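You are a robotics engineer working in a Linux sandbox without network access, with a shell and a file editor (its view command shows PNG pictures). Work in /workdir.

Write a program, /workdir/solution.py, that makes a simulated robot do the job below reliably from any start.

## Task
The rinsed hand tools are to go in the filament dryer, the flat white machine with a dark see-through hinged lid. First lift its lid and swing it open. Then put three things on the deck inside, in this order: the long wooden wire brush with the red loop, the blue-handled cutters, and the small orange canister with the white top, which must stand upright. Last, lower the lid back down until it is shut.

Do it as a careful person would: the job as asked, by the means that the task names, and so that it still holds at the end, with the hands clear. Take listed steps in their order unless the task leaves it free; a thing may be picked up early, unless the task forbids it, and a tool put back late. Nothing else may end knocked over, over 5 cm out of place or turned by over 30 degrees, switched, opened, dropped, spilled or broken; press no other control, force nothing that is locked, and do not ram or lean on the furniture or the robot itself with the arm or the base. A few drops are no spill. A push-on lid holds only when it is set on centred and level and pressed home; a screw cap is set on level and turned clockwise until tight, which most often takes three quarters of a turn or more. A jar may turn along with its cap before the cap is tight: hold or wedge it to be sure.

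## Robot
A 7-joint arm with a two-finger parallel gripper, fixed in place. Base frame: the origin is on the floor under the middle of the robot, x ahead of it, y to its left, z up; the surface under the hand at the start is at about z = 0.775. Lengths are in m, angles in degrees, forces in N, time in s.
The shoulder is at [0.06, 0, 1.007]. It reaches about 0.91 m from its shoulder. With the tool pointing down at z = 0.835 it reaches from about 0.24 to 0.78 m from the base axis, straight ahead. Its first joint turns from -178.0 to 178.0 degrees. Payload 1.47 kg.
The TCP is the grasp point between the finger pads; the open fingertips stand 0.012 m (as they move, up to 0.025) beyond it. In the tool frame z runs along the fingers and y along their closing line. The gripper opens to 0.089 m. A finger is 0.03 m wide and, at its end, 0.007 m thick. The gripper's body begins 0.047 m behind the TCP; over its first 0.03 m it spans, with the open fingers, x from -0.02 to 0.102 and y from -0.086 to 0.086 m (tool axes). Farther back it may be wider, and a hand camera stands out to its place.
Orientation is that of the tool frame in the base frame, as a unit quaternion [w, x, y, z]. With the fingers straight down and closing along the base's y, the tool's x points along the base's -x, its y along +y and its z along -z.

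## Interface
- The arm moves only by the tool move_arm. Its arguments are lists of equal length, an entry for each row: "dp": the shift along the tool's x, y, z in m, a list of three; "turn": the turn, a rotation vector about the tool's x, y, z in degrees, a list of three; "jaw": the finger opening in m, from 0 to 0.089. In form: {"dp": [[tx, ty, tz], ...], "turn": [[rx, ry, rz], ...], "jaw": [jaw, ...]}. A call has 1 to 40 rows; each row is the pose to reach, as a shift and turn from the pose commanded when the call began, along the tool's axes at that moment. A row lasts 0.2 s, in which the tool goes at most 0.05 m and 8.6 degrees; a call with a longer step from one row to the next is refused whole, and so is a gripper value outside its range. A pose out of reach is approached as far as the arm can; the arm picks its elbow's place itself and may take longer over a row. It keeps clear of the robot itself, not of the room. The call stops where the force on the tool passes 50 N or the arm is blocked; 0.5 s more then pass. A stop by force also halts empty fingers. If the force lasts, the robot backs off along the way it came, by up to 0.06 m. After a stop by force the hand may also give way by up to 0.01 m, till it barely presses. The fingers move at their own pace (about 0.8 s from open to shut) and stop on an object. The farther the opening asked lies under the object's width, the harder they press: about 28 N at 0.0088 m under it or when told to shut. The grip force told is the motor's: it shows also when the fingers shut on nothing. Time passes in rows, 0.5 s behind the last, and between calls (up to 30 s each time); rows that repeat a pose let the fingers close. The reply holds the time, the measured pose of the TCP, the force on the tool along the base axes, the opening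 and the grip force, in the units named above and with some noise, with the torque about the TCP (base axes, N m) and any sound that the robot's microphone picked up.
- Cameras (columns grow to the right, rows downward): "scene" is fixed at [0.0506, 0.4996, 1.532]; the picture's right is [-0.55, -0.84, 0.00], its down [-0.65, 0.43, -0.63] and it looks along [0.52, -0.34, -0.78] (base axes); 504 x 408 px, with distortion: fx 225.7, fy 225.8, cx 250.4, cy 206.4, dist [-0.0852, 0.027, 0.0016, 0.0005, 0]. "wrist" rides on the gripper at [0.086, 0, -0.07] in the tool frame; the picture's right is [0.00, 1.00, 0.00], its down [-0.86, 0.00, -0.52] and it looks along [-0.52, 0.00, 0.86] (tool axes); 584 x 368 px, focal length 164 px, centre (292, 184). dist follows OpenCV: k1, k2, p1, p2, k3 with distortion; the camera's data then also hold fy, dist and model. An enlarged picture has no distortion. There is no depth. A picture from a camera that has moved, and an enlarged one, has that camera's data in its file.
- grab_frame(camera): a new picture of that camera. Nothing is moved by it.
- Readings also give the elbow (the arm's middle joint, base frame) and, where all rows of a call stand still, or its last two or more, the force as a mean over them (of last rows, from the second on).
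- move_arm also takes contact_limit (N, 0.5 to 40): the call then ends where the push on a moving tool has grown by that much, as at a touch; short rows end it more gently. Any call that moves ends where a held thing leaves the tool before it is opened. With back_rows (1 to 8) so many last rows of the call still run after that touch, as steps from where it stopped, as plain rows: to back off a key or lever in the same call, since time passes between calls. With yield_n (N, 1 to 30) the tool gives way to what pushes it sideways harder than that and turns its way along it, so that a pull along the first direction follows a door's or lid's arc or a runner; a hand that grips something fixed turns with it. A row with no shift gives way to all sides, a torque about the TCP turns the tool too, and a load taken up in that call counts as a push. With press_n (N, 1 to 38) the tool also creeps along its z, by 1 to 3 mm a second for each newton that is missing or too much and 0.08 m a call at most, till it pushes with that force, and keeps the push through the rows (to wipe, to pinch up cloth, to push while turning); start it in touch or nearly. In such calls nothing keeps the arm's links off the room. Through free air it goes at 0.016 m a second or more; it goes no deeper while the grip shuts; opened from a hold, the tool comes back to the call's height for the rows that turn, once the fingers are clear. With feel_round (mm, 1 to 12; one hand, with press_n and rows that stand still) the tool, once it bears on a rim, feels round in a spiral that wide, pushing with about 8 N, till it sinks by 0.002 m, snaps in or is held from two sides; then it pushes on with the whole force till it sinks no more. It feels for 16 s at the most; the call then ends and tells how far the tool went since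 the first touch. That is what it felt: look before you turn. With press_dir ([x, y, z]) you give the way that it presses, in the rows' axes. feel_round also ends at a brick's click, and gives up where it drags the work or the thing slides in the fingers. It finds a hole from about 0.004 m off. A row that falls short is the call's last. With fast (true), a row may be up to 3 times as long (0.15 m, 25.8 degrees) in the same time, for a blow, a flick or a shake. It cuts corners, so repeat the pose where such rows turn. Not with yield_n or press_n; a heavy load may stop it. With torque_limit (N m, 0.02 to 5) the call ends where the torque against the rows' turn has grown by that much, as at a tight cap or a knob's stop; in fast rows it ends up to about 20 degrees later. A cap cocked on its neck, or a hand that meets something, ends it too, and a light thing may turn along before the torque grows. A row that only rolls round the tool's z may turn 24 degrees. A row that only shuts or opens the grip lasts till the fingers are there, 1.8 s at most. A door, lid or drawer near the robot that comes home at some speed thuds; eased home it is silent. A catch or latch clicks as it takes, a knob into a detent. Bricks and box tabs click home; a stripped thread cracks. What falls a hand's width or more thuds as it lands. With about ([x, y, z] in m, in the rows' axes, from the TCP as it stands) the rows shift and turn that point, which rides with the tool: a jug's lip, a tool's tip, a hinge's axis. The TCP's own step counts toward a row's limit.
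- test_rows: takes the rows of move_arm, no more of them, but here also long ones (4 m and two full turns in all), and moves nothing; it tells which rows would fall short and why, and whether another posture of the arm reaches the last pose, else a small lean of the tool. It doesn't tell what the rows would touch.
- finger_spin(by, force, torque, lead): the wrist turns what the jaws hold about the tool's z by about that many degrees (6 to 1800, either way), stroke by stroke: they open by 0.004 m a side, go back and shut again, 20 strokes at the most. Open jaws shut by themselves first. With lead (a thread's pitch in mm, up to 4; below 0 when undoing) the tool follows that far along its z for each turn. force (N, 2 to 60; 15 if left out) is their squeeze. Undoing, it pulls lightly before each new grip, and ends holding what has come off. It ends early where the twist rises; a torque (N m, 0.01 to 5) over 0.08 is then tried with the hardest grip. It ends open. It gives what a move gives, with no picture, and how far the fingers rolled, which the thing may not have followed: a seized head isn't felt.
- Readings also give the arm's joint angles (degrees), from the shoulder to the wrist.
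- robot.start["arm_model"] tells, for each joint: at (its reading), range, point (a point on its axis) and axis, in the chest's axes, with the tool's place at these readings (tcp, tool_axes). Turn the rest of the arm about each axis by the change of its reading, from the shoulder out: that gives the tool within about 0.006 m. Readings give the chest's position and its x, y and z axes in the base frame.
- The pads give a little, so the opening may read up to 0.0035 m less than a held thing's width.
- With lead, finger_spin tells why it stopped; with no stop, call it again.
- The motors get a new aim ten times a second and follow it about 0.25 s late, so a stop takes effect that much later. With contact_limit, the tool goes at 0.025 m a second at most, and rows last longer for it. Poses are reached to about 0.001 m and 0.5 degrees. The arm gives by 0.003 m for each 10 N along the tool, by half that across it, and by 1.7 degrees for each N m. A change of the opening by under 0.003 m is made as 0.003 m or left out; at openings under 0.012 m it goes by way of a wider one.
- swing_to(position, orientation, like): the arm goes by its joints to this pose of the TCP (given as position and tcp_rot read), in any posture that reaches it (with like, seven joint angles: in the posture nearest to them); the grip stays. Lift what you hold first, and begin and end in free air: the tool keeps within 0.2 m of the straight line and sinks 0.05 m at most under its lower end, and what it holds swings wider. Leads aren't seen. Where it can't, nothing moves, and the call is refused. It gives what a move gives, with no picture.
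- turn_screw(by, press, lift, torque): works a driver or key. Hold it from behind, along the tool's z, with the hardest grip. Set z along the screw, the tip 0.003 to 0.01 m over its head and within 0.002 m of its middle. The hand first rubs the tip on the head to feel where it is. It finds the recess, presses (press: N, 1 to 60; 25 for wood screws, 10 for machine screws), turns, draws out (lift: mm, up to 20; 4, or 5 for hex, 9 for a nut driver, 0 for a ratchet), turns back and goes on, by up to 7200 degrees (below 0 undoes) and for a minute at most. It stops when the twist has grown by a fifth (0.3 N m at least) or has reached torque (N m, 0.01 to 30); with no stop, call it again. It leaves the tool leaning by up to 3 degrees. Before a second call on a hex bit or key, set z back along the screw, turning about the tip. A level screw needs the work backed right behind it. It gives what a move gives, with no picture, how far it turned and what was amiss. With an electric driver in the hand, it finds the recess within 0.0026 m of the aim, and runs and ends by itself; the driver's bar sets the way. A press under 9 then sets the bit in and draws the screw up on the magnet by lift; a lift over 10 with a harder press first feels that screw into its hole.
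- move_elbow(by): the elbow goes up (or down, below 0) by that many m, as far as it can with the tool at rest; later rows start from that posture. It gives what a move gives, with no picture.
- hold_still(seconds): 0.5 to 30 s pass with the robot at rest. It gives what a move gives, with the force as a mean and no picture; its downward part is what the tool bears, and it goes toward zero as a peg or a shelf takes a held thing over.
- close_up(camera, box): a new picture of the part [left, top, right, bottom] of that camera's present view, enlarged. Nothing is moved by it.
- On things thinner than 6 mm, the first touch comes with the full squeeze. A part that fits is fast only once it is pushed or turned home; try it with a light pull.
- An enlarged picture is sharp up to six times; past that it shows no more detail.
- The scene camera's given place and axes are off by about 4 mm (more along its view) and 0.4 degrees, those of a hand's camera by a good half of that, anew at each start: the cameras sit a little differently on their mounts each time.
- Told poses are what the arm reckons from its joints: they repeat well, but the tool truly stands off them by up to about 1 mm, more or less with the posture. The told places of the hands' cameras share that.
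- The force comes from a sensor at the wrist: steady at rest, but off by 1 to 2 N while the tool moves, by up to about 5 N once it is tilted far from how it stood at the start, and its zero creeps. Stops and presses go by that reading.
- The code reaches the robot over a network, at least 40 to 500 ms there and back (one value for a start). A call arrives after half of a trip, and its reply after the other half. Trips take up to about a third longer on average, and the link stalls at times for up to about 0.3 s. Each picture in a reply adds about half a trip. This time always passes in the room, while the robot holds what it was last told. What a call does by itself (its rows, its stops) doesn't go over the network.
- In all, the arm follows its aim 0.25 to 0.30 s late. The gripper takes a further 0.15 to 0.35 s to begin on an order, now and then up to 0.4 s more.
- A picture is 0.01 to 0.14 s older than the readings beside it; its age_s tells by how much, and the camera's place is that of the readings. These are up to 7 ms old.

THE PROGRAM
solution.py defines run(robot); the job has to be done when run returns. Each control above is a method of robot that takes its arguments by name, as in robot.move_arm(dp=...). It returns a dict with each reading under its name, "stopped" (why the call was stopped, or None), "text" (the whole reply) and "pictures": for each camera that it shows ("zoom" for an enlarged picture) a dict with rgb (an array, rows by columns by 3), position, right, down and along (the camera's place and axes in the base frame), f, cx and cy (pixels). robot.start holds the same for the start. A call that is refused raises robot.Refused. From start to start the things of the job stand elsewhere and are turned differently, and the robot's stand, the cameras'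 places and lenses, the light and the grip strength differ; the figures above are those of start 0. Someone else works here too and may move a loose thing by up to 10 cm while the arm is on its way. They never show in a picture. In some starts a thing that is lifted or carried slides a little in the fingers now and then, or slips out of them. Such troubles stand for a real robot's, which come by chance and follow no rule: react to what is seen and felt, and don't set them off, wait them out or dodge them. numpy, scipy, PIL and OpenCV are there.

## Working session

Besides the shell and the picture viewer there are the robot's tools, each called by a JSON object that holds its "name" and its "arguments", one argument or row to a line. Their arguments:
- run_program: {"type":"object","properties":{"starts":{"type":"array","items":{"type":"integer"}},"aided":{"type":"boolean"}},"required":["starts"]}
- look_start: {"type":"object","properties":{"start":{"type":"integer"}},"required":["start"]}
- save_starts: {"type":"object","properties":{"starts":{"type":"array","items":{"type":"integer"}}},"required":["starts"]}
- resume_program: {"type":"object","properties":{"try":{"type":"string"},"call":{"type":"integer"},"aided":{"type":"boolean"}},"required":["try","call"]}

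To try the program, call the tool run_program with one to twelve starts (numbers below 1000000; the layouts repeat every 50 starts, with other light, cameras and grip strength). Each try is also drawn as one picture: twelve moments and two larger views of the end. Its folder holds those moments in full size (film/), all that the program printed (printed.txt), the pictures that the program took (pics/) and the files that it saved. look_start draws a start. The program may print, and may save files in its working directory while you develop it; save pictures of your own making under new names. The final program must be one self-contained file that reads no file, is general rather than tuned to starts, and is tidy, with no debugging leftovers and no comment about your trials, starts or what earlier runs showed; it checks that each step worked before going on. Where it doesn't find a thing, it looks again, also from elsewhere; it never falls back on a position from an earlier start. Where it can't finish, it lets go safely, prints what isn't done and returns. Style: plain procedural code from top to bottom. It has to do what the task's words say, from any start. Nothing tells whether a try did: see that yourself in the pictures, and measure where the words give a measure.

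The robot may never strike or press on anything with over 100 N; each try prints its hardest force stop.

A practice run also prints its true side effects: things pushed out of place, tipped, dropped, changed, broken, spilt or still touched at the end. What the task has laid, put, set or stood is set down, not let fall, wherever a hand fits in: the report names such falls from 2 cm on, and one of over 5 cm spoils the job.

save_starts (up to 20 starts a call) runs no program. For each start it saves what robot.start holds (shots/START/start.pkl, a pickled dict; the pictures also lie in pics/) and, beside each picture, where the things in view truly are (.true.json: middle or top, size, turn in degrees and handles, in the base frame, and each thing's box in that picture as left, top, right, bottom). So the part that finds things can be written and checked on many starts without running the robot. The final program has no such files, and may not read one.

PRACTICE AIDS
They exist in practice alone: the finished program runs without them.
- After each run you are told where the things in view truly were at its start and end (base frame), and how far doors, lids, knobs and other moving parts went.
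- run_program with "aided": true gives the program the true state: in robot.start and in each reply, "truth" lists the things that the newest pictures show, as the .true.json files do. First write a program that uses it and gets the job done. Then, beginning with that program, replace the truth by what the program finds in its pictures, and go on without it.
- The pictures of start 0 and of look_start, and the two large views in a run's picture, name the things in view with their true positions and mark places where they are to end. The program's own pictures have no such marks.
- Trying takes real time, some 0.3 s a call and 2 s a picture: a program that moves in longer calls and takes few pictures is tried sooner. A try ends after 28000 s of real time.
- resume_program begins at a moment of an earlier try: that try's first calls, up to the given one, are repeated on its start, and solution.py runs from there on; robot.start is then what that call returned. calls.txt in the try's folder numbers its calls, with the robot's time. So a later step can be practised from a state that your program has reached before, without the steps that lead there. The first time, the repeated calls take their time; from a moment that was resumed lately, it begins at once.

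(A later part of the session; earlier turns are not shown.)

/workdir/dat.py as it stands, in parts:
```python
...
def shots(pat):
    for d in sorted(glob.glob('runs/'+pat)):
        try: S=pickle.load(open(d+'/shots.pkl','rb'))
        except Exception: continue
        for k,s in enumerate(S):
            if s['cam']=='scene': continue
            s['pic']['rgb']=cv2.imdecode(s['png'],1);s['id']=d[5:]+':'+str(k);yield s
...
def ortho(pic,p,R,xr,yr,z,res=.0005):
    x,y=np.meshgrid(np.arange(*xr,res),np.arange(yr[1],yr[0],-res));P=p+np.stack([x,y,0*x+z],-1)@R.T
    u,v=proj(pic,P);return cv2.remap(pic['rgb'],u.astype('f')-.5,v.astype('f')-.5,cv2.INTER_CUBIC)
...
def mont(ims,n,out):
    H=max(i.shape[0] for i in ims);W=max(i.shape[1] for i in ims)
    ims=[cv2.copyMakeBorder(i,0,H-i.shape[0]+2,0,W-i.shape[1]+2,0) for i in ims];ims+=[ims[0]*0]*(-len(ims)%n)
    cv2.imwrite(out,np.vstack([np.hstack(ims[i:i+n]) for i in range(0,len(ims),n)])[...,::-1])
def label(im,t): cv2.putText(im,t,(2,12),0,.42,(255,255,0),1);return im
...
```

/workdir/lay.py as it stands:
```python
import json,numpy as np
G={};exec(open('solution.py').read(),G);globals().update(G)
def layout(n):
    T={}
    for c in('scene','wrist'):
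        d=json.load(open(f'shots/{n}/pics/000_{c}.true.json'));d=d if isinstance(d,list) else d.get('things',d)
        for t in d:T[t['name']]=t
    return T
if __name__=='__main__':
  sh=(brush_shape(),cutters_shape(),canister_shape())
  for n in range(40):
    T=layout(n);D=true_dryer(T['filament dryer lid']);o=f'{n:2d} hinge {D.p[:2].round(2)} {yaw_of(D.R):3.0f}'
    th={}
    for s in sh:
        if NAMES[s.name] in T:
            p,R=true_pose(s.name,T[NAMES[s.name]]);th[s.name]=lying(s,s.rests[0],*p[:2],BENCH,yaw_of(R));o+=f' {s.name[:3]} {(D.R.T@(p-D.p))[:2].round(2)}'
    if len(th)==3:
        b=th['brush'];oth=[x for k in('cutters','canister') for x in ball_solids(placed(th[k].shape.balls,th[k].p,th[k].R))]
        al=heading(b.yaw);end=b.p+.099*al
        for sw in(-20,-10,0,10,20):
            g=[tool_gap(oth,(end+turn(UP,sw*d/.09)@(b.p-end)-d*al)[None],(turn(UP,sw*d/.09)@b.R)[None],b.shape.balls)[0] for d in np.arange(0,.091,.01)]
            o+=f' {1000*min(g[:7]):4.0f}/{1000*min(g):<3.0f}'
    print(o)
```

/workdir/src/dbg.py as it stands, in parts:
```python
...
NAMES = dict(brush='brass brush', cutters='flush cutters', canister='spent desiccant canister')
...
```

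{"name": "run_program", "arguments": {
  "starts": [104,107,110,113,116,119,102,105],
  "aided": true
}}

```text
start 104: the program ran to its end; ended at 752 s after 427 calls; force stops 0; side effects: brass brush tipped; spent desiccant was dropped, not set down; spent desiccant canister was let fall 13 cm into its place; picture: runs/019_start104/film.png
truly, at the start (base frame, m): filament dryer lid middle [0.47, -0.19, 0.888], turned to -0.0 degrees (shut 0.0, open 100.0); brass brush middle [0.673, 0.294, 0.788], turned 0.0 degrees; flush cutters middle [0.805, 0.024, 0.78], turned 2.0 degrees; spent desiccant canister middle [0.56, 0.215, 0.801], turned -22.0 degrees; isopropyl bottle cap middle [0.343, 0.212, 0.928], turned 91.0 degrees
truly, at the end (base frame, m): filament dryer lid middle [0.308, -0.191, 0.973], turned to 75.8 degrees (shut 0.0, open 100.0); brass brush middle [0.477, -0.188, 0.834], turned 135.0 degrees; filament dryer deck top [0.465, -0.19, 0.826], turned 90.0 degrees; spent desiccant canister middle [0.506, -0.039, 0.801], turned -141.0 degrees; filament dryer start button middle [0.618, -0.092, 0.819], slid to -0.0 (shut 0.0, open 0.004); filament dryer middle [0.484, -0.19, 0.808], turned 90.0 degrees; filament dryer plug middle [0.29, -0.09, 0.83], turned -6.0 degrees; filament dryer heat dial middle [0.623, -0.225, 0.824], turned to 0.0 degrees (shut 0.0, open 120.0); flush cutters handle middle [0.515, -0.27, 0.832], turned to -0.0 degrees (shut 0.0, open 19.0); isopropyl bottle middle [0.343, 0.212, 0.854], turned 91.0 degrees; isopropyl bottle cap middle [0.343, 0.212, 0.928], turned 91.0 degrees; filament dryer cord middle [0.29, -0.237, 0.79]; untrimmed phone stand middle [0.72, -0.27, 0.815], turned 90.0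 degrees; red filament spool middle [0.573, 0.376, 0.808], turned -12.0 degrees; grey filament spool middle [0.372, 0.364, 0.808], turned -10.0 degrees
truly, parts that move: filament dryer lid turns from 0 (shut) to 100 (open) degrees: -0 at the start, -0 to 89.2 on the way, 75.8 at the end; winder take up turntable turns from 0 (shut) to 360 (open) degrees: -0 at the start, -0 to -0 on the way, -0 at the end; spool winder crank turns from 0 (shut) to 360 (open) degrees: -0 at the start, -0 to -0 on the way, -0 at the end; filament dryer heat dial turns from 0 (shut) to 120 (open) degrees: 0 at the start, 0 to 0 on the way, 0 at the end; filament dryer power switch turns from 0 (shut) to 44 (open) degrees: -0 at the start, -0 to -0 on the way, -0 at the end; flush cutters handle turns from 0 (shut) to 19 (open) degrees: -0 at the start, -0 to -0 on the way, -0 at the end; filament dryer start button slides from 0 (shut) to 4 (open) mm: -0 at the start, -0 to -0 on the way, -0 at the end; winder supply turntable turns from 0 (shut) to 360 (open) degrees: 0 at the start, 0 to 0 on the way, 0 at the end
Not done (the canister could not be brought to the deck): the canister is not laid, the lid is open

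start 107: the program ran to its end; ended at 493 s after 230 calls; force stops 0; side effects: none; picture: runs/019_start107/film.png
truly, at the start (base frame, m): filament dryer lid middle [0.47, -0.09, 0.888], turned to -0.0 degrees (shut 0.0, open 100.0); brass brush middle [0.673, 0.394, 0.788], turned 0.0 degrees; flush cutters middle [0.537, 0.175, 0.78], turned 74.0 degrees; spent desiccant canister middle [0.773, 0.115, 0.801], turned 74.0 degrees
truly, at the end (base frame, m): filament dryer lid middle [0.469, -0.09, 0.888], turned to -0.0 degrees (shut 0.0, open 100.0); filament dryer middle [0.484, -0.09, 0.808], turned 90.0 degrees; filament dryer heat dial middle [0.623, -0.125, 0.824], turned to 0.0 degrees (shut 0.0, open 120.0); filament dryer power switch middle [0.63, -0.184, 0.822], turned to -0.0 degrees (shut 0.0, open 44.0); filament dryer plug middle [0.29, 0.01, 0.83], turned -6.0 degrees; untrimmed phone stand middle [0.72, -0.17, 0.815], turned 90.0 degrees; filament dryer cord middle [0.29, -0.137, 0.79]; empty spool middle [0.4, -0.384, 0.836], turned 10.0 degrees
truly, parts that move: filament dryer lid turns from 0 (shut) to 100 (open) degrees: -0 at the start, -0 to 89.5 on the way, -0 at the end; flush cutters handle turns from 0 (shut) to 19 (open) degrees: -0 at the start, -0 to -0 on the way, -0 at the end; filament dryer heat dial turns from 0 (shut) to 120 (open) degrees: 0 at the start, 0 to 0 on the way, 0 at the end; filament dryer power switch turns from 0 (shut) to 44 (open) degrees: -0 at the start, -0 to -0 on the way, -0 at the end; filament dryer start button slides from 0 (shut) to 4 (open) mm: -0 at the start, -0 to -0 on the way, -0 at the end; spool winder crank turns from 0 (shut) to 360 (open) degrees: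 -0 at the start, -0 to -0 on the way, -0 at the end; winder supply turntable turns from 0 (shut) to 360 (open) degrees: 0 at the start, 0 to 0 on the way, 0 at the end; winder take up turntable turns from 0 (shut) to 360 (open) degrees: -0 at the start, -0 to -0 on the way, -0 at the end
Done: the three things are in the dryer and its lid is shut.

start 110: the program ran to its end; ended at 960 s after 535 calls; force stops 0; side effects: flush cutters was let fall 4 cm into its place; picture: runs/019_start110/film.png
truly, at the start (base frame, m): filament dryer lid middle [0.42, -0.24, 0.888], turned to -0.0 degrees (shut 0.0, open 100.0); brass brush middle [0.623, 0.244, 0.788], turned 0.0 degrees; flush cutters middle [0.503, 0.057, 0.78], turned 3.0 degrees; spent desiccant canister middle [0.773, 0.051, 0.801], turned 158.0 degrees; isopropyl bottle cap middle [0.293, 0.162, 0.928], turned 91.0 degrees
truly, at the end (base frame, m): filament dryer lid middle [0.257, -0.239, 0.973], turned to 76.3 degrees (shut 0.0, open 100.0); brass brush middle [0.418, -0.241, 0.837], turned 143.0 degrees; filament dryer deck top [0.415, -0.24, 0.826], turned 90.0 degrees; flush cutters middle [0.347, -0.203, 0.832], turned 168.0 degrees; spent desiccant canister middle [0.455, -0.289, 0.852], turned 35.0 degrees; flush cutters handle middle [0.4, -0.196, 0.832], turned to -0.0 degrees (shut 0.0, open 19.0); filament dryer middle [0.435, -0.24, 0.808], turned 90.0 degrees; filament dryer plug middle [0.24, -0.14, 0.83], turned -6.0 degrees; filament dryer heat dial middle [0.573, -0.276, 0.824], turned to 0.0 degrees (shut 0.0, open 120.0); filament dryer cord middle [0.24, -0.287, 0.79]; filament dryer power switch middle [0.58, -0.334, 0.822], turned to -0.0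 degrees (shut 0.0, open 44.0); untrimmed phone stand middle [0.67, -0.32, 0.815], turned 90.0 degrees; empty spool middle [0.35, -0.534, 0.836], turned 10.0 degrees; isopropyl bottle cap middle [0.293, 0.162, 0.928], turned 91.0 degrees; winder take up turntable middle [0.35, -0.534, 0.8], turned to -0.0 degrees (shut 0.0, open 360.0); isopropyl bottle middle [0.293, 0.162, 0.854], turned 91.0 degrees
truly, parts that move: filament dryer lid turns from 0 (shut) to 100 (open) degrees: -0 at the start, -0 to 89.4 on the way, 76.3 at the end; filament dryer heat dial turns from 0 (shut) to 120 (open) degrees: 0 at the start, 0 to 0 on the way, 0 at the end; winder take up turntable turns from 0 (shut) to 360 (open) degrees: -0 at the start, -0 to -0 on the way, -0 at the end; spool winder crank turns from 0 (shut) to 360 (open) degrees: -0 at the start, -0 to -0 on the way, -0 at the end; filament dryer power switch turns from 0 (shut) to 44 (open) degrees: -0 at the start, -0 to -0 on the way, -0 at the end; flush cutters handle turns from 0 (shut) to 19 (open) degrees: -0 at the start, -0 to -0 on the way, -0 at the end; filament dryer start button slides from 0 (shut) to 4 (open) mm: -0 at the start, -0 to -0 on the way, -0 at the end
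Not done (the cutters could not be brought to the deck): the cutters is not laid, the canister is not laid, the lid is open

start 113: the program ran to its end; ended at 163 s after 82 calls; force stops 0; side effects: brass brush tipped; brass brush was dropped, not set down; brass brush was let fall 8 cm into its place; picture: runs/019_start113/film.png
truly, at the start (base frame, m): filament dryer lid middle [0.47, -0.19, 0.888], turned to -0.0 degrees (shut 0.0, open 100.0); brass brush middle [0.673, 0.294, 0.788], turned 0.0 degrees; flush cutters middle [0.452, 0.052, 0.78], turned 12.0 degrees; spent desiccant canister middle [0.819, 0.135, 0.801], turned -62.0 degrees; filament dryer plug middle [0.29, -0.09, 0.83], turned -6.0 degrees
truly, at the end (base frame, m): filament dryer lid middle [0.28, -0.19, 0.971], turned to 89.2 degrees (shut 0.0, open 100.0); brass brush middle [0.515, -0.02, 0.794], turned 23.0 degrees; filament dryer deck top [0.466, -0.19, 0.829], turned 90.0 degrees; flush cutters middle [0.452, 0.052, 0.78], turned 12.0 degrees; spent desiccant canister middle [0.819, 0.135, 0.801], turned -62.0 degrees; spool winder crank middle [0.583, -0.6, 0.894], turned to -0.0 degrees (shut 0.0, open 360.0); empty spool middle [0.4, -0.484, 0.836], turned 10.0 degrees; winder take up turntable middle [0.4, -0.484, 0.8], turned to -0.0 degrees (shut 0.0, open 360.0); purple filament spool middle [0.685, -0.455, 0.808], turned 0.0 degrees; stringy test tower middle [0.58, -0.68, 0.814], turned 90.0 degrees; filament dryer power switch middle [0.631, -0.284, 0.821], turned to -0.0 degrees (shut 0.0, open 44.0); cordless heat gun middle [0.72, -0.673, 0.878], turned 180.0 degrees; filament dryer heat dial middle [0.624, -0.225, 0.823], turned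 to 0.0 degrees (shut 0.0, open 120.0); winder supply turntable middle [0.4, -0.716, 0.8], turned to 0.0 degrees (shut 0.0, open 360.0); filament dryer middle [0.485, -0.19, 0.81], turned 90.0 degrees; stringy toy rocket middle [0.58, -0.78, 0.832], turned 90.0 degrees
truly, parts that move: filament dryer lid turns from 0 (shut) to 100 (open) degrees: -0 at the start, -0 to 89.2 on the way, 89.2 at the end; flush cutters handle turns from 0 (shut) to 19 (open) degrees: -0 at the start, -0 to -0 on the way, -0 at the end; filament dryer heat dial turns from 0 (shut) to 120 (open) degrees: 0 at the start, 0 to 0 on the way, 0 at the end; filament dryer power switch turns from 0 (shut) to 44 (open) degrees: -0 at the start, -0 to -0 on the way, -0 at the end; winder take up turntable turns from 0 (shut) to 360 (open) degrees: -0 at the start, -0 to -0 on the way, -0 at the end; spool winder crank turns from 0 (shut) to 360 (open) degrees: -0 at the start, -0 to -0 on the way, -0 at the end; filament dryer start button slides from 0 (shut) to 4 (open) mm: -0 at the start, -0 to -0 on the way, -0 at the end; winder supply turntable turns from 0 (shut) to 360 (open) degrees: 0 at the start, 0 to 0 on the way, 0 at the end
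Not done (the brush could not be found): the brush is not laid, the cutters is not laid, the canister is not laid, the lid is open

start 116: the program ran to its end; ended at 394 s after 212 calls; force stops 0; side effects: spent desiccant tipped; spent desiccant was dropped, not set down; spent desiccant canister was let fall 13 cm into its place; picture: runs/019_start116/film.png
truly, at the start (base frame, m): filament dryer lid middle [0.47, -0.14, 0.888], turned to -0.0 degrees (shut 0.0, open 100.0); brass brush middle [0.673, 0.344, 0.788], turned 0.0 degrees; flush cutters middle [0.629, 0.135, 0.78], turned -15.0 degrees; spent desiccant canister middle [0.845, 0.079, 0.801], turned 128.0 degrees
truly, at the end (base frame, m): filament dryer lid middle [0.286, -0.139, 0.972], turned to 86.4 degrees (shut 0.0, open 100.0); brass brush middle [0.468, -0.142, 0.839], turned -44.0 degrees; filament dryer deck top [0.466, -0.14, 0.829], turned 90.0 degrees; flush cutters middle [0.465, -0.182, 0.834], turned 119.0 degrees; spent desiccant canister middle [0.635, 0.003, 0.801], turned -140.0 degrees; red filament spool middle [0.573, 0.426, 0.808], turned -12.0 degrees; isopropyl bottle cap middle [0.343, 0.262, 0.928], turned 91.0 degrees; grey filament spool middle [0.372, 0.414, 0.808], turned -10.0 degrees; orange filament spool middle [0.583, 0.627, 0.808], turned -71.0 degrees; silver filament spool middle [0.38, 0.616, 0.808], turned -57.0 degrees; isopropyl bottle middle [0.343, 0.262, 0.854], turned 91.0 degrees; yellow filament spool middle [0.779, 0.424, 0.808], turned -39.0 degrees; green filament spool middle [0.787, 0.625, 0.808], turned -11.0 degrees
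truly, parts that move: filament dryer lid turns from 0 (shut) to 100 (open) degrees: -0 at the start, -0 to 89.2 on the way, 86.4 at the end; flush cutters handle turns from 0 (shut) to 19 (open) degrees: -0 at the start, -0 to -0 on the way, -0 at the end; filament dryer heat dial turns from 0 (shut) to 120 (open) degrees: 0 at the start, 0 to 0 on the way, 0 at the end; filament dryer power switch turns from 0 (shut) to 44 (open) degrees: -0 at the start, -0 to -0 on the way, -0 at the end; winder take up turntable turns from 0 (shut) to 360 (open) degrees: -0 at the start, -0 to -0 on the way, -0 at the end; spool winder crank turns from 0 (shut) to 360 (open) degrees: -0 at the start, -0 to -0 on the way, -0 at the end; filament dryer start button slides from 0 (shut) to 4 (open) mm: -0 at the start, -0 to -0 on the way, -0 at the end; winder supply turntable turns from 0 (shut) to 360 (open) degrees: 0 at the start, 0 to 0 on the way, 0 at the end
Not done (the canister could not be found): the canister is not laid, the lid is open

start 119: the program ran to its end; ended at 309 s after 137 calls; force stops 0; side effects: brass brush tipped; brass brush was dropped, not set down; brass brush was let fall 9 cm into its place; picture: runs/019_start119/film.png
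truly, at the start (base frame, m): filament dryer lid middle [0.47, -0.14, 0.888], turned to -0.0 degrees (shut 0.0, open 100.0); brass brush middle [0.673, 0.344, 0.788], turned 0.0 degrees; flush cutters middle [0.389, 0.126, 0.78], turned -114.0 degrees; spent desiccant canister middle [0.799, 0.057, 0.801], turned 71.0 degrees
truly, at the end (base frame, m): filament dryer lid middle [0.28, -0.14, 0.971], turned to 89.2 degrees (shut 0.0, open 100.0); brass brush middle [0.544, 0.004, 0.791], turned -86.0 degrees; filament dryer deck top [0.466, -0.14, 0.829], turned 90.0 degrees; flush cutters middle [0.389, 0.126, 0.78], turned -114.0 degrees; spent desiccant canister middle [0.799, 0.057, 0.801], turned 71.0 degrees; filament dryer start button middle [0.619, -0.042, 0.818], slid to -0.0 (shut 0.0, open 0.004); isopropyl bottle cap middle [0.343, 0.262, 0.928], turned 91.0 degrees; flush cutters handle middle [0.394, 0.18, 0.78], turned to -0.0 degrees (shut 0.0, open 19.0); filament dryer middle [0.485, -0.14, 0.81], turned 90.0 degrees; filament dryer heat dial middle [0.624, -0.175, 0.823], turned to 0.0 degrees (shut 0.0, open 120.0); isopropyl bottle middle [0.343, 0.262, 0.854], turned 91.0 degrees; filament dryer plug middle [0.29, -0.04, 0.83], turned -6.0 degrees; untrimmed phone stand middle [0.72, -0.22, 0.815], turned 90.0 degrees; red filament spool middle [0.573, 0.426, 0.808], turned -12.0 degrees
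truly, parts that move: filament dryer lid turns from 0 (shut) to 100 (open) degrees: -0 at the start, -0 to 89.2 on the way, 89.2 at the end; filament dryer heat dial turns from 0 (shut) to 120 (open) degrees: 0 at the start, 0 to 0 on the way, 0 at the end; filament dryer power switch turns from 0 (shut) to 44 (open) degrees: -0 at the start, -0 to -0 on the way, -0 at the end; winder take up turntable turns from 0 (shut) to 360 (open) degrees: -0 at the start, -0 to -0 on the way, -0 at the end; spool winder crank turns from 0 (shut) to 360 (open) degrees: -0 at the start, -0 to -0 on the way, -0 at the end; flush cutters handle turns from 0 (shut) to 19 (open) degrees: -0 at the start, -0 to -0 on the way, -0 at the end; filament dryer start button slides from 0 (shut) to 4 (open) mm: -0 at the start, -0 to -0 on the way, -0 at the end; winder supply turntable turns from 0 (shut) to 360 (open) degrees: 0 at the start, 0 to 0 on the way, 0 at the end
Not done (the brush could not be brought to the deck): the brush is not laid, the cutters is not laid, the canister is not laid, the lid is open

start 102: the program ran to its end; ended at 388 s after 216 calls; force stops 0; side effects: none; picture: runs/019_start102/film.png
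truly, at the start (base frame, m): filament dryer lid middle [0.431, 0.304, 0.888], turned to -0.0 degrees (shut 0.0, open 100.0); brass brush middle [0.233, 0.79, 0.788], turned 45.0 degrees; flush cutters middle [0.158, 0.458, 0.78], turned 143.0 degrees; spent desiccant canister middle [0.301, 0.528, 0.801], turned 178.0 degrees; filament dryer plug middle [0.233, 0.247, 0.83], turned 39.0 degrees; filament dryer cord middle [0.337, 0.143, 0.79]; filament dryer middle [0.442, 0.314, 0.808], turned 135.0 degrees
truly, at the end (base frame, m): filament dryer lid middle [0.431, 0.304, 0.888], turned to -0.0 degrees (shut 0.0, open 100.0); filament dryer heat dial middle [0.565, 0.387, 0.824], turned to 0.0 degrees (shut 0.0, open 120.0); filament dryer middle [0.442, 0.315, 0.808], turned 135.0 degrees; filament dryer power switch middle [0.611, 0.35, 0.822], turned to -0.0 degrees (shut 0.0, open 44.0); untrimmed phone stand middle [0.665, 0.424, 0.815], turned 135.0 degrees; filament dryer plug middle [0.233, 0.247, 0.83], turned 39.0 degrees; empty spool middle [0.59, 0.047, 0.836], turned 55.0 degrees; filament dryer cord middle [0.337, 0.144, 0.79]; purple filament spool middle [0.771, 0.269, 0.808], turned 45.0 degrees; winder take up turntable middle [0.59, 0.047, 0.8], turned to -0.0 degrees (shut 0.0, open 360.0); spool winder crank middle [0.801, 0.094, 0.894], turned to -0.0 degrees (shut 0.0, open 360.0)
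truly, parts that move: filament dryer lid turns from 0 (shut) to 100 (open) degrees: -0 at the start, -0 to 89.1 on the way, -0 at the end; filament dryer heat dial turns from 0 (shut) to 120 (open) degrees: 0 at the start, 0 to 0 on the way, 0 at the end; winder take up turntable turns from 0 (shut) to 360 (open) degrees: -0 at the start, -0 to -0 on the way, -0 at the end; spool winder crank turns from 0 (shut) to 360 (open) degrees: -0 at the start, -0 to -0 on the way, -0 at the end; filament dryer power switch turns from 0 (shut) to 44 (open) degrees: -0 at the start, -0 to -0 on the way, -0 at the end; flush cutters handle turns from 0 (shut) to 19 (open) degrees: -0 at the start, -0 to -0 on the way, -0 at the end; filament dryer start button slides from 0 (shut) to 4 (open) mm: -0 at the start, -0 to -0 on the way, -0 at the end
Done: the three things are in the dryer and its lid is shut.

start 105: the program ran to its end; ended at 537 s after 288 calls; force stops 0; side effects: none; picture: runs/019_start105/film.png
truly, at the start (base frame, m): filament dryer lid middle [0.502, 0.233, 0.888], turned to -0.0 degrees (shut 0.0, open 100.0); brass brush middle [0.304, 0.719, 0.788], turned 45.0 degrees; flush cutters middle [0.311, 0.48, 0.78], turned -40.0 degrees; spent desiccant canister middle [0.533, 0.537, 0.801], turned 158.0 degrees
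truly, at the end (base frame, m): filament dryer lid middle [0.502, 0.233, 0.888], turned to -0.0 degrees (shut 0.0, open 100.0); filament dryer middle [0.512, 0.243, 0.808], turned 135.0 degrees; filament dryer heat dial middle [0.635, 0.316, 0.824], turned to 0.0 degrees (shut 0.0, open 120.0); filament dryer power switch middle [0.682, 0.28, 0.822], turned to -0.0 degrees (shut 0.0, open 44.0); filament dryer plug middle [0.304, 0.177, 0.83], turned 39.0 degrees; untrimmed phone stand middle [0.735, 0.353, 0.815], turned 135.0 degrees; filament dryer cord middle [0.408, 0.073, 0.79]; isopropyl bottle cap middle [0.128, 0.428, 0.928], turned 136.0 degrees
truly, parts that move: filament dryer lid turns from 0 (shut) to 100 (open) degrees: -0 at the start, -0 to 89 on the way, -0 at the end; winder take up turntable turns from 0 (shut) to 360 (open) degrees: -0 at the start, -0 to -0 on the way, -0 at the end; spool winder crank turns from 0 (shut) to 360 (open) degrees: -0 at the start, -0 to -0 on the way, -0 at the end; filament dryer heat dial turns from 0 (shut) to 120 (open) degrees: 0 at the start, 0 to 0 on the way, 0 at the end; filament dryer power switch turns from 0 (shut) to 44 (open) degrees: -0 at the start, -0 to -0 on the way, -0 at the end; flush cutters handle turns from 0 (shut) to 19 (open) degrees: -0 at the start, -0 to -0 on the way, -0 at the end; filament dryer start button slides from 0 (shut) to 4 (open) mm: -0 at the start, -0 to -0 on the way, -0 at the end
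Done: the three things are in the dryer and its lid is shut.
```

```bash
cd /workdir; sed -i 's/\^stunt|/^stunt|^turn over|turned|/' lg.sh; sh lg.sh 019 | sed -E 's/(\([a-z]{3} [^)]*\) ){2,}/\1.. /g; s/(no way to pick inf (\([^)]*\) )?(\.\. )?){2,}/NOWAY.. /g' | cut -c1-1800
```

```text
== runs/019_start102 Done: the three things are in the dryer and its lid is shut.
| H | bru 2,0,30,-5,0,0,-80 c4.8 w27 drawn27 low-1 | bru 0,0,30,-5,0,0,-60 c1.3 w16 stunt brush False 2 | bru 0,180,10,5,0,0,0 c1.6 | bru 0,180,10,5,0,0,0 c1.1 w16 low23 off15 wall21 | cut 0,180,30,0,0,0,0 c1.6 w11 stunt cutters False 450 | cut 3,0,20,0,0,0,-40 c1.3 w12 low-2 off1 wall17 | can 7,0,-20,0,0,0,0 c1.2 w44 stunt canister False 578 | can 5,0,-20,0,0,0,-40 c1.5 w44 low-2 off6 wall19 | H lid1.0 lid0.0
== runs/019_start104 Not done (the canister could not be brought to the deck): th
| H | bru 2,180,0,0,0,0,0 c4.0 w25 drawn23 low0 | bru 0,0,20,0,0,0,0 c0.4 w16 stunt brush False 530 | bru 0,180,-30,0,0,0,0 c6.9 (bru 0.72 tilt161 ERR 14mm 173deg) w16 low0 off14 wall-145 | bru 3,180,60,0,0,0,25 c4.8 w30 low7 UNSEEN | bru 3,180,60,5,0,0,0 c3.5 w29 low4 UNSEEN | bru 3,180,60,5,0,0,0 c3.5 w29 low4 UNSEEN | bru 3,180,60,5,0,0,0 c3.5 w29 low4 UNSEEN | bru 3,180,60,5,0,0,0 c3.5 w29 low2 off6 wall20 | cut 0,180,-20,0,0,0,-40 c1.9 w12 stunt cutters False 2 | cut 0,0,20,0,0,0,0 c1.8 w12 low-2 off2 wall17 | can 6,180,-20,0,0,0,0 c1.2 w44 stunt canister False 524 | can 4,0,-30,0,0,0,0 c1.8 | can 5,0,-30,0,0,0,0 c2.5 | can 5,0,-20,0,0,0,-80 c4.2 FAILED#343 z0.8371 force | can 4,0,-30,0,0,0,0 c2.0 | can 5,0,-30,0,0,0,0 c2.4 | can 5,0,-20,0,0,0,-80 c4.4 FAILED#368 z0.8362 force | can 4,0,-30,0,0,0,0 c2.1 | can 5,0,-20,0,0,0,-80 c4.2 FAILED#389 z0.8359 force | can 4,0,-30,0,0,0,0 c1.9 | can 5,0,-30,0,0,0,0 c2.5 | can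 5,0,-20,0,0,0,-80 c4.1 FAILED#412 z0.8352 force | can 4,0,-30,0,0,0,0 c2.4 | can 5,0,-30,0,0,0,0 c2.8
== runs/019_start105 Done: the three things are in the dryer and its lid is shut.
| H | bru 2,180,-10,5,0,0,-40 c4.4 w25 drawn21 low1 | bru 0,0,20,0,0,0,-40 c0.6 w16 stunt brush True 725 low21 | bru 0,0,20,0,0,0,-40 c0.6 w16 low-1 off2 wall30 | cut 3,0,0,0,0,0,0 c1.7 w12 stunt cutters False 754 | cut 0,0,10,-5,0,0,-40 c1.9 w12 low12 off2 wall17 | can 0,0,40,0,0,0,-20 c1.2 w43 stunt canister False 754 | can 0,0,-30,0,0,0,0 c1.3 (can 0.84 tilt88 ERR 10mm -48deg) .. no way to pick inf | can 0,0,-30,0,0,0,0 c1.3 (can 0.47 tilt88 ERR 31mm 0deg) | can 0,0,-30,0,0,0,0 c1.3 (can 0.55 tilt88 ERR 30mm 0deg) | can 0,0,-30,0,0,0,0 c1.2 (can 0.48 tilt88 ERR 31mm 0deg) | can 0,0,-30,0,0,0,0 c1.3 (can 0.47 tilt88 ERR 30mm 0deg) | can 0,0,-30,0,0,0,0 c1.2 (can 0.49 tilt88 ERR 31mm 0deg) | can 0,0,-30,0,0,0,0 c1.3 (can 0.80 tilt88 ERR 10mm -46deg) .. | can 0,0,30,0,0,0,0 c7.2 | can 0,0,-30,0,0,0,0 c1.2 | can 0,0,-30,0,0,0,0 c1.3 (can 0.51 tilt88 ERR 32mm 0deg) | can 0,0,-30,0,0,0,0 c1.3 (can 0.49 tilt88 ERR 31mm 0deg) | can 0,0,-30,0,0,0,0 c1.3 w42 low-4 off0 wall53 | H lid1.0 lid0.2
== runs/019_start107 Done: the three things are in the dryer and its lid is shut.
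| H | bru 2,0,10,0,0,0,-40 c4.1 w26 drawn25 low0 | bru 0,0,20,0,0,0,-20 c0.5 w16 stunt brush False 514 | bru 0,180,-20,0,0,0,0 c0.3 w16 low3 off13 wall22 | cut 3,180,-10,0,0,0,0 c1.6 w12 stunt cutters False 38 | cut 0,0,10,-5,0,0,0 c2.2 w12 low0 off4 wall17 | can 8,180,40,0,0,0,-20 c1.2 w44 stunt canister False 562 (bru 0.93 tilt1 ERR 10mm 1deg) | can 4,180,40,0,0,0,0 c0.9 w44 low4 off4 wall45 | H lid1.0 lid-0.7
== runs/019_start110 Not done (the cutters could not be brought to the deck): the
| H | bru 2,180,0,0,0,0,0 c4.0 w27 drawn27 low0 | bru 0,180,20,0,0,0,0 c0.2 FAILED#52 z0.8121 force | bru 0,180,20,0,0,0,0 c0.2 w16 stunt brush False 494 | bru 0,180,-20,0,0,0,0 c0.3 w16 low-1 off3 wall27 | bru 0,0,30,0,0,0,0 c0.2 w16 low-1 off3 wall34 | bru 0,0,30,0,0,0,0 c0.2 w16 low-3 off3 wall35 | bru 0,0,30,0,0,0,0 c0.3 w16 low-3 off4 wall28 | bru 0,0,40,0,0,0,0 c0.3 w16 FAILED#179 z0.8988 left | bru 0,0,30,0,0,0,0 c0.3 w16 low-3 off3 wall26 | bru 0,0,30,0,0,0,0 c0.3 w16 low38 LEFT off4 wall26 | bru 0,0,30,0,0,0,0 c0.3 w16 low-3 off3 wall26 | bru 0,0,30,0,0,0,0 c0.3 w16 low-3 off3 wall29 | bru 0,0,40,0,0,0,0 c0.3 w16 low0 off2 wall33 | bru 0,0,40,0,0,0,0 c0.3 w16 low0 off2 wall32 | bru 0,0,40,0,0,0,0 c0.3 w16 low0 off2 wall30 | bru 0,0,40,0,0,0,0 c0.3 w16 low0 off2 wall32 | cut 3,180,-10,0,0,0,0 c1.6 w11 stunt cutters False 338 | cut 3,180,-10,-5,0,0,0 c3.7 w15 low2 off7 wall19 | can 7,180,20,0,0,0,0 c0.6 w43 stunt canister False 464 low39 | can 8,180,20,0,0,0,0 c0.6 w44 low-3 off4 wall47 | bru 0,0,50,5,0,0,0 c2.0 w16 FAILED#470 z0.899 left | bru 0,0,50,5,0,0,0 c2.0 w16 low0 off3 wall25 | bru 0,0,50,0,0,0,0 c1.8 w16 low0 off4 wall24 | cut 0,0,40,0,0,0,0 c2.7 w11 NOTCARRIED#533 z0.9058 left
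== runs/019_start113 Not done (the brush could not be found): the brush is not la
| H | bru 2,0,10,0,0,0,0 c4.0 w25 drawn23 low1 | bru 0,0,20,0,0,0,0 c0.4 w16 stunt brush False 230
== runs/019_start116 Not done (the canister could not be found): the canister is 
(bru 0.63 tilt5 ERR 106mm -141deg) | H | bru 2,0,10,0,0,15,-40 c4.3 w25 drawn24 low0 | bru 0,0,20,-5,0,0,-20 c0.6 w0 FAILED#59 z0.8059 | bru 0,180,20,0,0,0,0 c0.3 w16 refused it found no way there; nothing m refused it found no way there; nothing m refused it found no way there; nothing m refused it found no way there; nothing m stunt brush True None low21 | bru 0,180,20,0,0,0,0 c0.3 w16 low-1 off1 wall29 | cut 3,180,10,0,0,0,0 c1.3 w11 stunt cutters False 752 | cut 0,0,10,-5,0,0,0 c1.8 w12 low-1 off1 wall24 | can 8,180,30,0,0,0,-60 c1.4 w43 stunt canister False 718
== runs/019_start119 Not done (the brush could not be brought to the deck): the b
(bru 0.60 tilt5 ERR 33mm -76deg) | H | bru 2,0,10,0,0,0,-20 c4.1 w26 drawn25 low0 | bru 0,0,20,0,0,0,0 c0.4 FAILED#70 z0.8127 force | bru 0,180,20,0,0,0,0 c0.2 w16 stunt brush False 130 NOWAY.. no way to pick inf
```

```bash
cd /workdir; awk '/^stunt brush/{f=1} f' runs/019_start104/log.txt | grep -vE "via|obstacle|^   (cutters|canister)|dryer err" | cut -c1-170 | head -40; echo; awk '/^stunt canister/{f=1} f' runs/019_start104/log.txt | grep -vE "via|obstacle|^   (cutters|brush)|dryer err" | cut -c1-170 | head -24
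```

```text
stunt brush False 530
shot 9 overview #72
   brush none | true [ 0.1073  0.192  -0.024 ] tilt 161
shot 10 overview #74
   brush 0.64 rest 1 at [ 0.1111  0.1888 -0.039 ] yaw -123 | true [ 0.1073  0.192  -0.024 ] tilt 161 ERR 5mm 177deg
shot 11 overview #76
   brush none | true [ 0.1073  0.192  -0.024 ] tilt 161
shot 12 overview #79
   brush none | true [ 0.1073  0.192  -0.024 ] tilt 161
shot 13 overview #82
   brush none | true [ 0.1073  0.192  -0.024 ] tilt 161
shot 14 overview #84
   brush none | true [ 0.1073  0.192  -0.024 ] tilt 161
shot 15 overview #88
   brush none | true [ 0.1073  0.192  -0.024 ] tilt 161
shot 16 overview #92
   brush none | true [ 0.1073  0.192  -0.024 ] tilt 161
pick brush [  0. 180. -30.   0.   0.   0.   0.] [ 11.4024   5.775    0.     125.8129 -22.3001  71.6141 -34.5776] 6.873488789862091
shot 17 pick_up #95
   brush 0.72 rest 1 at [ 0.0985  0.1811 -0.039 ] yaw -127 | true [ 0.1073  0.192  -0.024 ] tilt 161 ERR 14mm 173deg
   now 6.879434979488095
 196.3 #98 down [0. 0. 0.] | p [0.4291, -0.0119, 0.8038] F [0.4, 0.1, 0.2] w 0.046 q [12, 13, -3, 130, -22, 61, -28] lid 88.7 [0.335, -0.191, 0.833] 
 197.8 #99 gripped | p [0.4291, -0.0118, 0.8039] F [0.4, 1.2, 1.2] w 0.0161 q [12, 13, -3, 130, -22, 61, -28] lid 88.7 [0.335, -0.191, 0.833] 
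 200.2 #100 lifted | p [0.4296, -0.0114, 0.8891] F [0.6, 0.3, -0.2] w 0.0161 q [12, 4, -2, 126, -20, 74, -32] lid 88.7 [0.335, -0.191, 0.833] 
place 6.686016622910506 [-0.0246 30.7505  0.     89.801   7.4282 88.6088 12.8634] [ 0.0785  0.2198 -0.042 ]
level -68.0 0.0 0.0 1.0 0.5 0.0 0.0
shot 18 glance_at_deck #109
 216.8 #110 lowered 0.0001 | p [0.5355, 0.0314, 0.804] F [0.4, 0.4, 0.9] w 0.0161 q [2, 36, -2, 94, 9, 80, 11] lid 88.7 [0.335, -0.191, 0.833] stopped in row 26: the forc
   swing off [ 5.  0. -5.  0.  1. -0. -1.] at [-13.  15.   0.  90. -10.  86. 138.]
shot 19 look_at_deck #115
deck 0.72049576
   brush 0.61 rest 1 at [ 0.2222  0.2156 -0.039 ] yaw 158 | true [ 0.2197  0.2194 -0.05  ] tilt 168 ERR 5mm -178deg
   placed brush (([ 0.0138, -0.0051,  0.    ]), 'wall', ([-0.1451]))
   swing off [ 4.  0. -4.  0.  0.  1. -0.] at [  -3.  -15.   25.  161. -115.   36.  150.]
pick brush [  3. 180.  60.   0.   0.   0.  25.] [  -3.3507  -14.6446   25.      161.265  -114.513    35.6942  149.7899] 4.795729956752488
shot 20 pick_up #120
   brush 0.88 LEANS 24 rest 1 at [ 0.2238  0.2177 -0.0439] yaw 156 | true [ 0.2197  0.2194 -0.05  ] tilt 168 ERR 4mm -180deg
   now 13.431097330927045
 242.2 #123 down [0. 0. 0.] | p [0.4565, 0.0622, 0.8] F [0.1, 0.6, 0.4] w 0.0455 q [3, 6, 23, 158, -121, 53, 163] lid 88.7 [0.335, -0.191, 0.833] 
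 244.2 #124 gripped | p [0.4563, 0.0621, 0.8003] F [0.2, -0.4, 1.6] w 0.0304 q [3, 6, 23, 158, -121, 53, 163] lid 88.7 [0.335, -0.191, 0.833] 

stunt canister False 524
shot 49 overview #331
   canister 0.92 rest 0 at [ 0.1724  0.1553 -0.026 ] yaw 0 | true [ 0.1738  0.1533 -0.026 ] tilt 0 ERR 2mm 0deg
pick canister [  4.   0. -30.   0.   0.   0.   0.] [  7.9661   8.9479   0.     123.2436 -32.547   62.1358 -52.8546] 1.8226380851645676
shot 50 pick_up #334
   canister 1.00 rest 0 at [ 0.1718  0.1515 -0.026 ] yaw 0 | true [ 0.1738  0.1533 -0.026 ] tilt 0 ERR 3mm 0deg
pick canister [  5.   0. -30.   0.   0.   0.   0.] [  6.6389   2.5597   0.     132.7319 -40.3091  50.4982 -65.5172] 2.479276269423642
shot 51 pick_up #336
   canister 0.99 rest 0 at [ 0.1721  0.151  -0.026 ] yaw 0 | true [ 0.1738  0.1533 -0.026 ] tilt 0 ERR 3mm 0deg
   swing off [-4. -2.  4. -0. -3.  1.  2.] at [ 82.   6. -80. 133. -19.  44. -84.]
pick canister [  5.   0. -20.   0.   0.   0. -80.] [ 81.5254   6.4743 -80.     133.3779 -19.4101  44.2208 -84.4137] 4.177566244844659
shot 52 pick_up #340
   canister 1.00 rest 0 at [ 0.1722  0.1513 -0.026 ] yaw 0 | true [ 0.1738  0.1533 -0.026 ] tilt 0 ERR 3mm 0deg
   now 4.077380408510733
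 627.2 #343 down [0.0007 0.0003 0.0331] | p [0.5051, -0.0407, 0.8371] F [0.8, -0.2, -0.3] w 0.0801 q [67, 15, -66, 136, -11, 36, -89] lid 86.9 [0.335, -0.191, 0.832] stop
 627.2 #343 pick failed | p [0.5051, -0.0407, 0.8371] F [0.8, -0.2, -0.3] w 0.0801 q [67, 15, -66, 136, -11, 36, -89] lid 86.9 [0.335, -0.191, 0.832] stopped in row 4: th
shot 53 overview #352
   canister 0.96 rest 0 at [ 0.1719  0.1542 -0.026 ] yaw 0 | true [ 0.1738  0.1533 -0.026 ] tilt 0 ERR 2mm 0deg
pick canister [  4.   0. -30.   0.   0.   0.   0.] [  7.8229   8.8281   0.     123.4088 -32.6088  62.0405 -52.9281] 2.0328845594414995
shot 54 pick_up #357
   canister 1.00 rest 0 at [ 0.1719  0.1519 -0.026 ] yaw 0 | true [ 0.1738  0.1533 -0.026 ] tilt 0 ERR 2mm 0deg
pick canister [  5.   0. -30.   0.   0.   0.   0.] [  6.6954   2.5813   0.     132.7018 -40.2893  50.5305 -65.4851] 2.4390433484109453
shot 55 pick_up #359
   canister 1.00 rest 0 at [ 0.1727  0.1506 -0.026 ] yaw 0 | true [ 0.1738  0.1533 -0.026 ] tilt 0 ERR 3mm 0deg
```

```bash
cd /workdir; for a in "110 brush 30" "113 brush 14" "119 brush 8" "116 canister 14" "105 canister 22"; do set -- $a; echo "=== $1"; awk "/^stunt $2/{f=1} f" runs/019_start$1/log.txt | grep -E "^(shot|pick|   $2|no way|   now|   placed)" | cut -c1-150 | head -$3; done
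```

```text
=== 110
shot 11 overview #83
   brush 0.82 rest 0 at [ 0.1207  0.2298 -0.044 ] yaw 174 | true [ 0.1179  0.2321 -0.046 ] tilt 0 ERR 4mm -1deg
pick brush [  0. 180. -20.   0.   0.   0.   0.] [ -2.8698  -1.4206   0.     132.1786   1.2049  69.2128   2.6796] 0.33567821723466656
shot 12 pick_up #86
   brush 0.94 rest 0 at [ 0.1192  0.2316 -0.044 ] yaw 175 | true [ 0.1179  0.2321 -0.046 ] tilt 0 ERR 1mm -0deg
   now 0.3576738446517357
shot 13 glance_at_deck #100
shot 14 look_at_deck #106
   brush 0.92 LEANS 0 rest 0 at [0.1425 0.0055 0.006 ] yaw -135 | true [0.1416 0.0084 0.007 ] tilt 1 ERR 3mm -0deg
   placed brush (([ 0.0007, -0.0037, -0.005 ]), 'wall', ([0.0276]))
pick brush [ 0.  0. 30.  0.  0.  0.  0.] [-19.5657   5.3737   0.     118.7018 -28.2717  72.1647 128.3168] 0.18837829522275482
shot 15 pick_up #108
   brush 0.88 rest 0 at [0.1402 0.0038 0.011 ] yaw -135 | true [0.1416 0.0084 0.007 ] tilt 1 ERR 5mm -0deg
   now 0.21184268530071818
shot 16 glance_at_deck #122
shot 17 look_at_deck #128
   brush 0.92 LEANS 0 rest 0 at [ 0.1362 -0.      0.006 ] yaw -135 | true [0.1362 0.0026 0.007 ] tilt 1 ERR 3mm 0deg
   placed brush (([ 0.0036, -0.0003, -0.005 ]), 'wall', ([0.0342]))
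pick brush [ 0.  0. 30.  0.  0.  0.  0.] [-20.6447   4.1567   0.     120.2765 -28.7372  71.3517 127.5296] 0.19417452143377148
shot 18 pick_up #130
   brush 0.90 LEANS 0 rest 0 at [ 0.1346 -0.0014  0.006 ] yaw -135 | true [0.1362 0.0026 0.007 ] tilt 1 ERR 4mm 0deg
   now 0.20211925991027466
shot 19 glance_at_deck #144
shot 20 look_at_deck #150
   brush 0.92 LEANS 0 rest 0 at [ 0.1355 -0.0009  0.006 ] yaw -135 | true [0.1361 0.0018 0.005 ] tilt 0 ERR 3mm -1deg
   placed brush (([ 0.0036, -0.001 , -0.005 ]), 'wall', ([0.035]))
pick brush [ 0.  0. 30.  0.  0.  0.  0.] [-20.8748   3.7371   0.     120.8089 -28.869   71.1126 127.3179] 0.3285234728200316
shot 21 pick_up #152
   brush 0.90 LEANS 0 rest 0 at [ 0.1334 -0.0023  0.006 ] yaw -135 | true [0.1361 0.0018 0.005 ] tilt 0 ERR 5mm -1deg
   now 0.3898994419207991
=== 113
shot 9 overview #66
   brush none | true [ 0.1783  0.1669 -0.038 ] tilt 90
shot 10 overview #68
   brush none | true [ 0.1783  0.1669 -0.038 ] tilt 90
shot 11 overview #70
   brush none | true [ 0.1783  0.1669 -0.038 ] tilt 90
shot 12 overview #72
   brush none | true [ 0.1783  0.1669 -0.038 ] tilt 90
shot 13 overview #75
   brush none | true [ 0.1783  0.1669 -0.038 ] tilt 90
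shot 14 overview #77
   brush none | true [ 0.1783  0.1669 -0.038 ] tilt 90
shot 15 overview #79
   brush none | true [ 0.1783  0.1669 -0.038 ] tilt 90
=== 119
shot 18 overview #98
   brush 0.86 rest 0 at [ 0.2084  0.1475 -0.044 ] yaw 0 | true [ 0.2106  0.1484 -0.041 ] tilt 46 ERR 2mm -4deg
no way to pick inf
shot 19 overview #100
   brush 0.79 rest 0 at [ 0.2088  0.1474 -0.044 ] yaw -1 | true [ 0.2106  0.1484 -0.041 ] tilt 46 ERR 2mm -5deg
no way to pick inf
shot 20 overview #102
   brush 0.81 rest 0 at [ 0.2086  0.1474 -0.044 ] yaw -1 | true [ 0.2106  0.1484 -0.041 ] tilt 46 ERR 2mm -5deg
=== 116
shot 24 overview #191
   canister none | true [ 0.2998  0.1426 -0.026 ] tilt 180
shot 25 overview #193
   canister none | true [ 0.2998  0.1426 -0.026 ] tilt 180
shot 26 overview #197
   canister none | true [ 0.2998  0.1426 -0.026 ] tilt 180
shot 27 overview #200
   canister none | true [ 0.2998  0.1426 -0.026 ] tilt 180
shot 28 overview #203
   canister none | true [ 0.2998  0.1426 -0.026 ] tilt 180
shot 29 overview #205
   canister none | true [ 0.2998  0.1426 -0.026 ] tilt 180
shot 30 overview #209
   canister none | true [ 0.2998  0.1426 -0.026 ] tilt 180
=== 105
shot 19 overview #180
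   canister 0.73 rest 1 at [ 0.1855  0.1536 -0.03  ] yaw 134 | true [ 0.1853  0.1521 -0.03  ] tilt 88 ERR 2mm 134deg
pick canister [  0.   0. -30.   0.   0.   0.   0.] [ 57.3387  21.4702   0.     106.3335 -32.9336  63.7108 -59.2185] 1.2830412069123278
shot 20 pick_up #182
   canister 0.47 rest 1 at [ 0.3008  0.1192 -0.03  ] yaw 86 | true [ 0.1853  0.1521 -0.03  ] tilt 88 ERR 120mm 86deg
shot 21 overview #185
   canister 0.84 rest 1 at [ 0.1847  0.1418 -0.03  ] yaw -48 | true [ 0.1853  0.1521 -0.03  ] tilt 88 ERR 10mm -48deg
no way to pick inf
shot 22 overview #187
   canister 0.83 rest 1 at [ 0.1862  0.1509 -0.03  ] yaw 133 | true [ 0.1853  0.1521 -0.03  ] tilt 88 ERR 2mm 133deg
pick canister [  0.   0. -30.   0.   0.   0.   0.] [ 57.0365  21.8293   0.     105.7577 -32.6748  64.1944 -58.8289] 1.3158295895069578
shot 23 pick_up #190
   canister 0.47 rest 0 at [ 0.1879  0.1827 -0.026 ] yaw 0 | true [ 0.1853  0.1521 -0.03  ] tilt 88 ERR 31mm 0deg
shot 24 overview #193
   canister 0.80 rest 1 at [ 0.186   0.1509 -0.03  ] yaw 133 | true [ 0.1853  0.1521 -0.03  ] tilt 88 ERR 1mm 133deg
pick canister [  0.   0. -30.   0.   0.   0.   0.] [ 57.0409  21.8595   0.     105.7    -32.6139  64.2973 -58.7068] 1.310293800723871
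shot 25 pick_up #196
   canister 0.55 rest 0 at [ 0.1878  0.1823 -0.026 ] yaw 0 | true [ 0.1853  0.1521 -0.03  ] tilt 88 ERR 30mm 0deg
shot 26 overview #199
   canister 0.80 rest 1 at [ 0.1841  0.1509 -0.03  ] yaw 136 | true [ 0.1853  0.1521 -0.03  ] tilt 88 ERR 2mm 136deg
pick canister [  0.   0. -30.   0.   0.   0.   0.] [ 57.0488  20.6964   0.     107.5713 -33.4974  62.6592 -60.069 ] 1.2325370513568747
shot 27 pick_up #202
```

```bash
cd /workdir; cat > v1.py <<'EOF'
from dat import *
from lay import true_pose,NAMES
ims=[]
for pat,name,ks in (('019_start113','brush',(9,10,12)),('019_start119','brush',(18,)),('019_start104','brush',(9,10,17,20)),('019_start116','canister',(24,25)),('019_start105','canister',(19,23))):
    S=list(shots(pat))
    for k in ks:
        s=S[k];t=s['all'][NAMES[name]];c=np.array(t['centre']);R=s['dryer'][1]
        h=.12 if name=='brush' else .06
        ims.append(label(ortho(s['pic'],c,R,(-h,h),(-h,h),0,h/150),s['id']))
mont(ims,4,'v/a.png')
EOF
python3 v1.py
```

```text
(no output)
```

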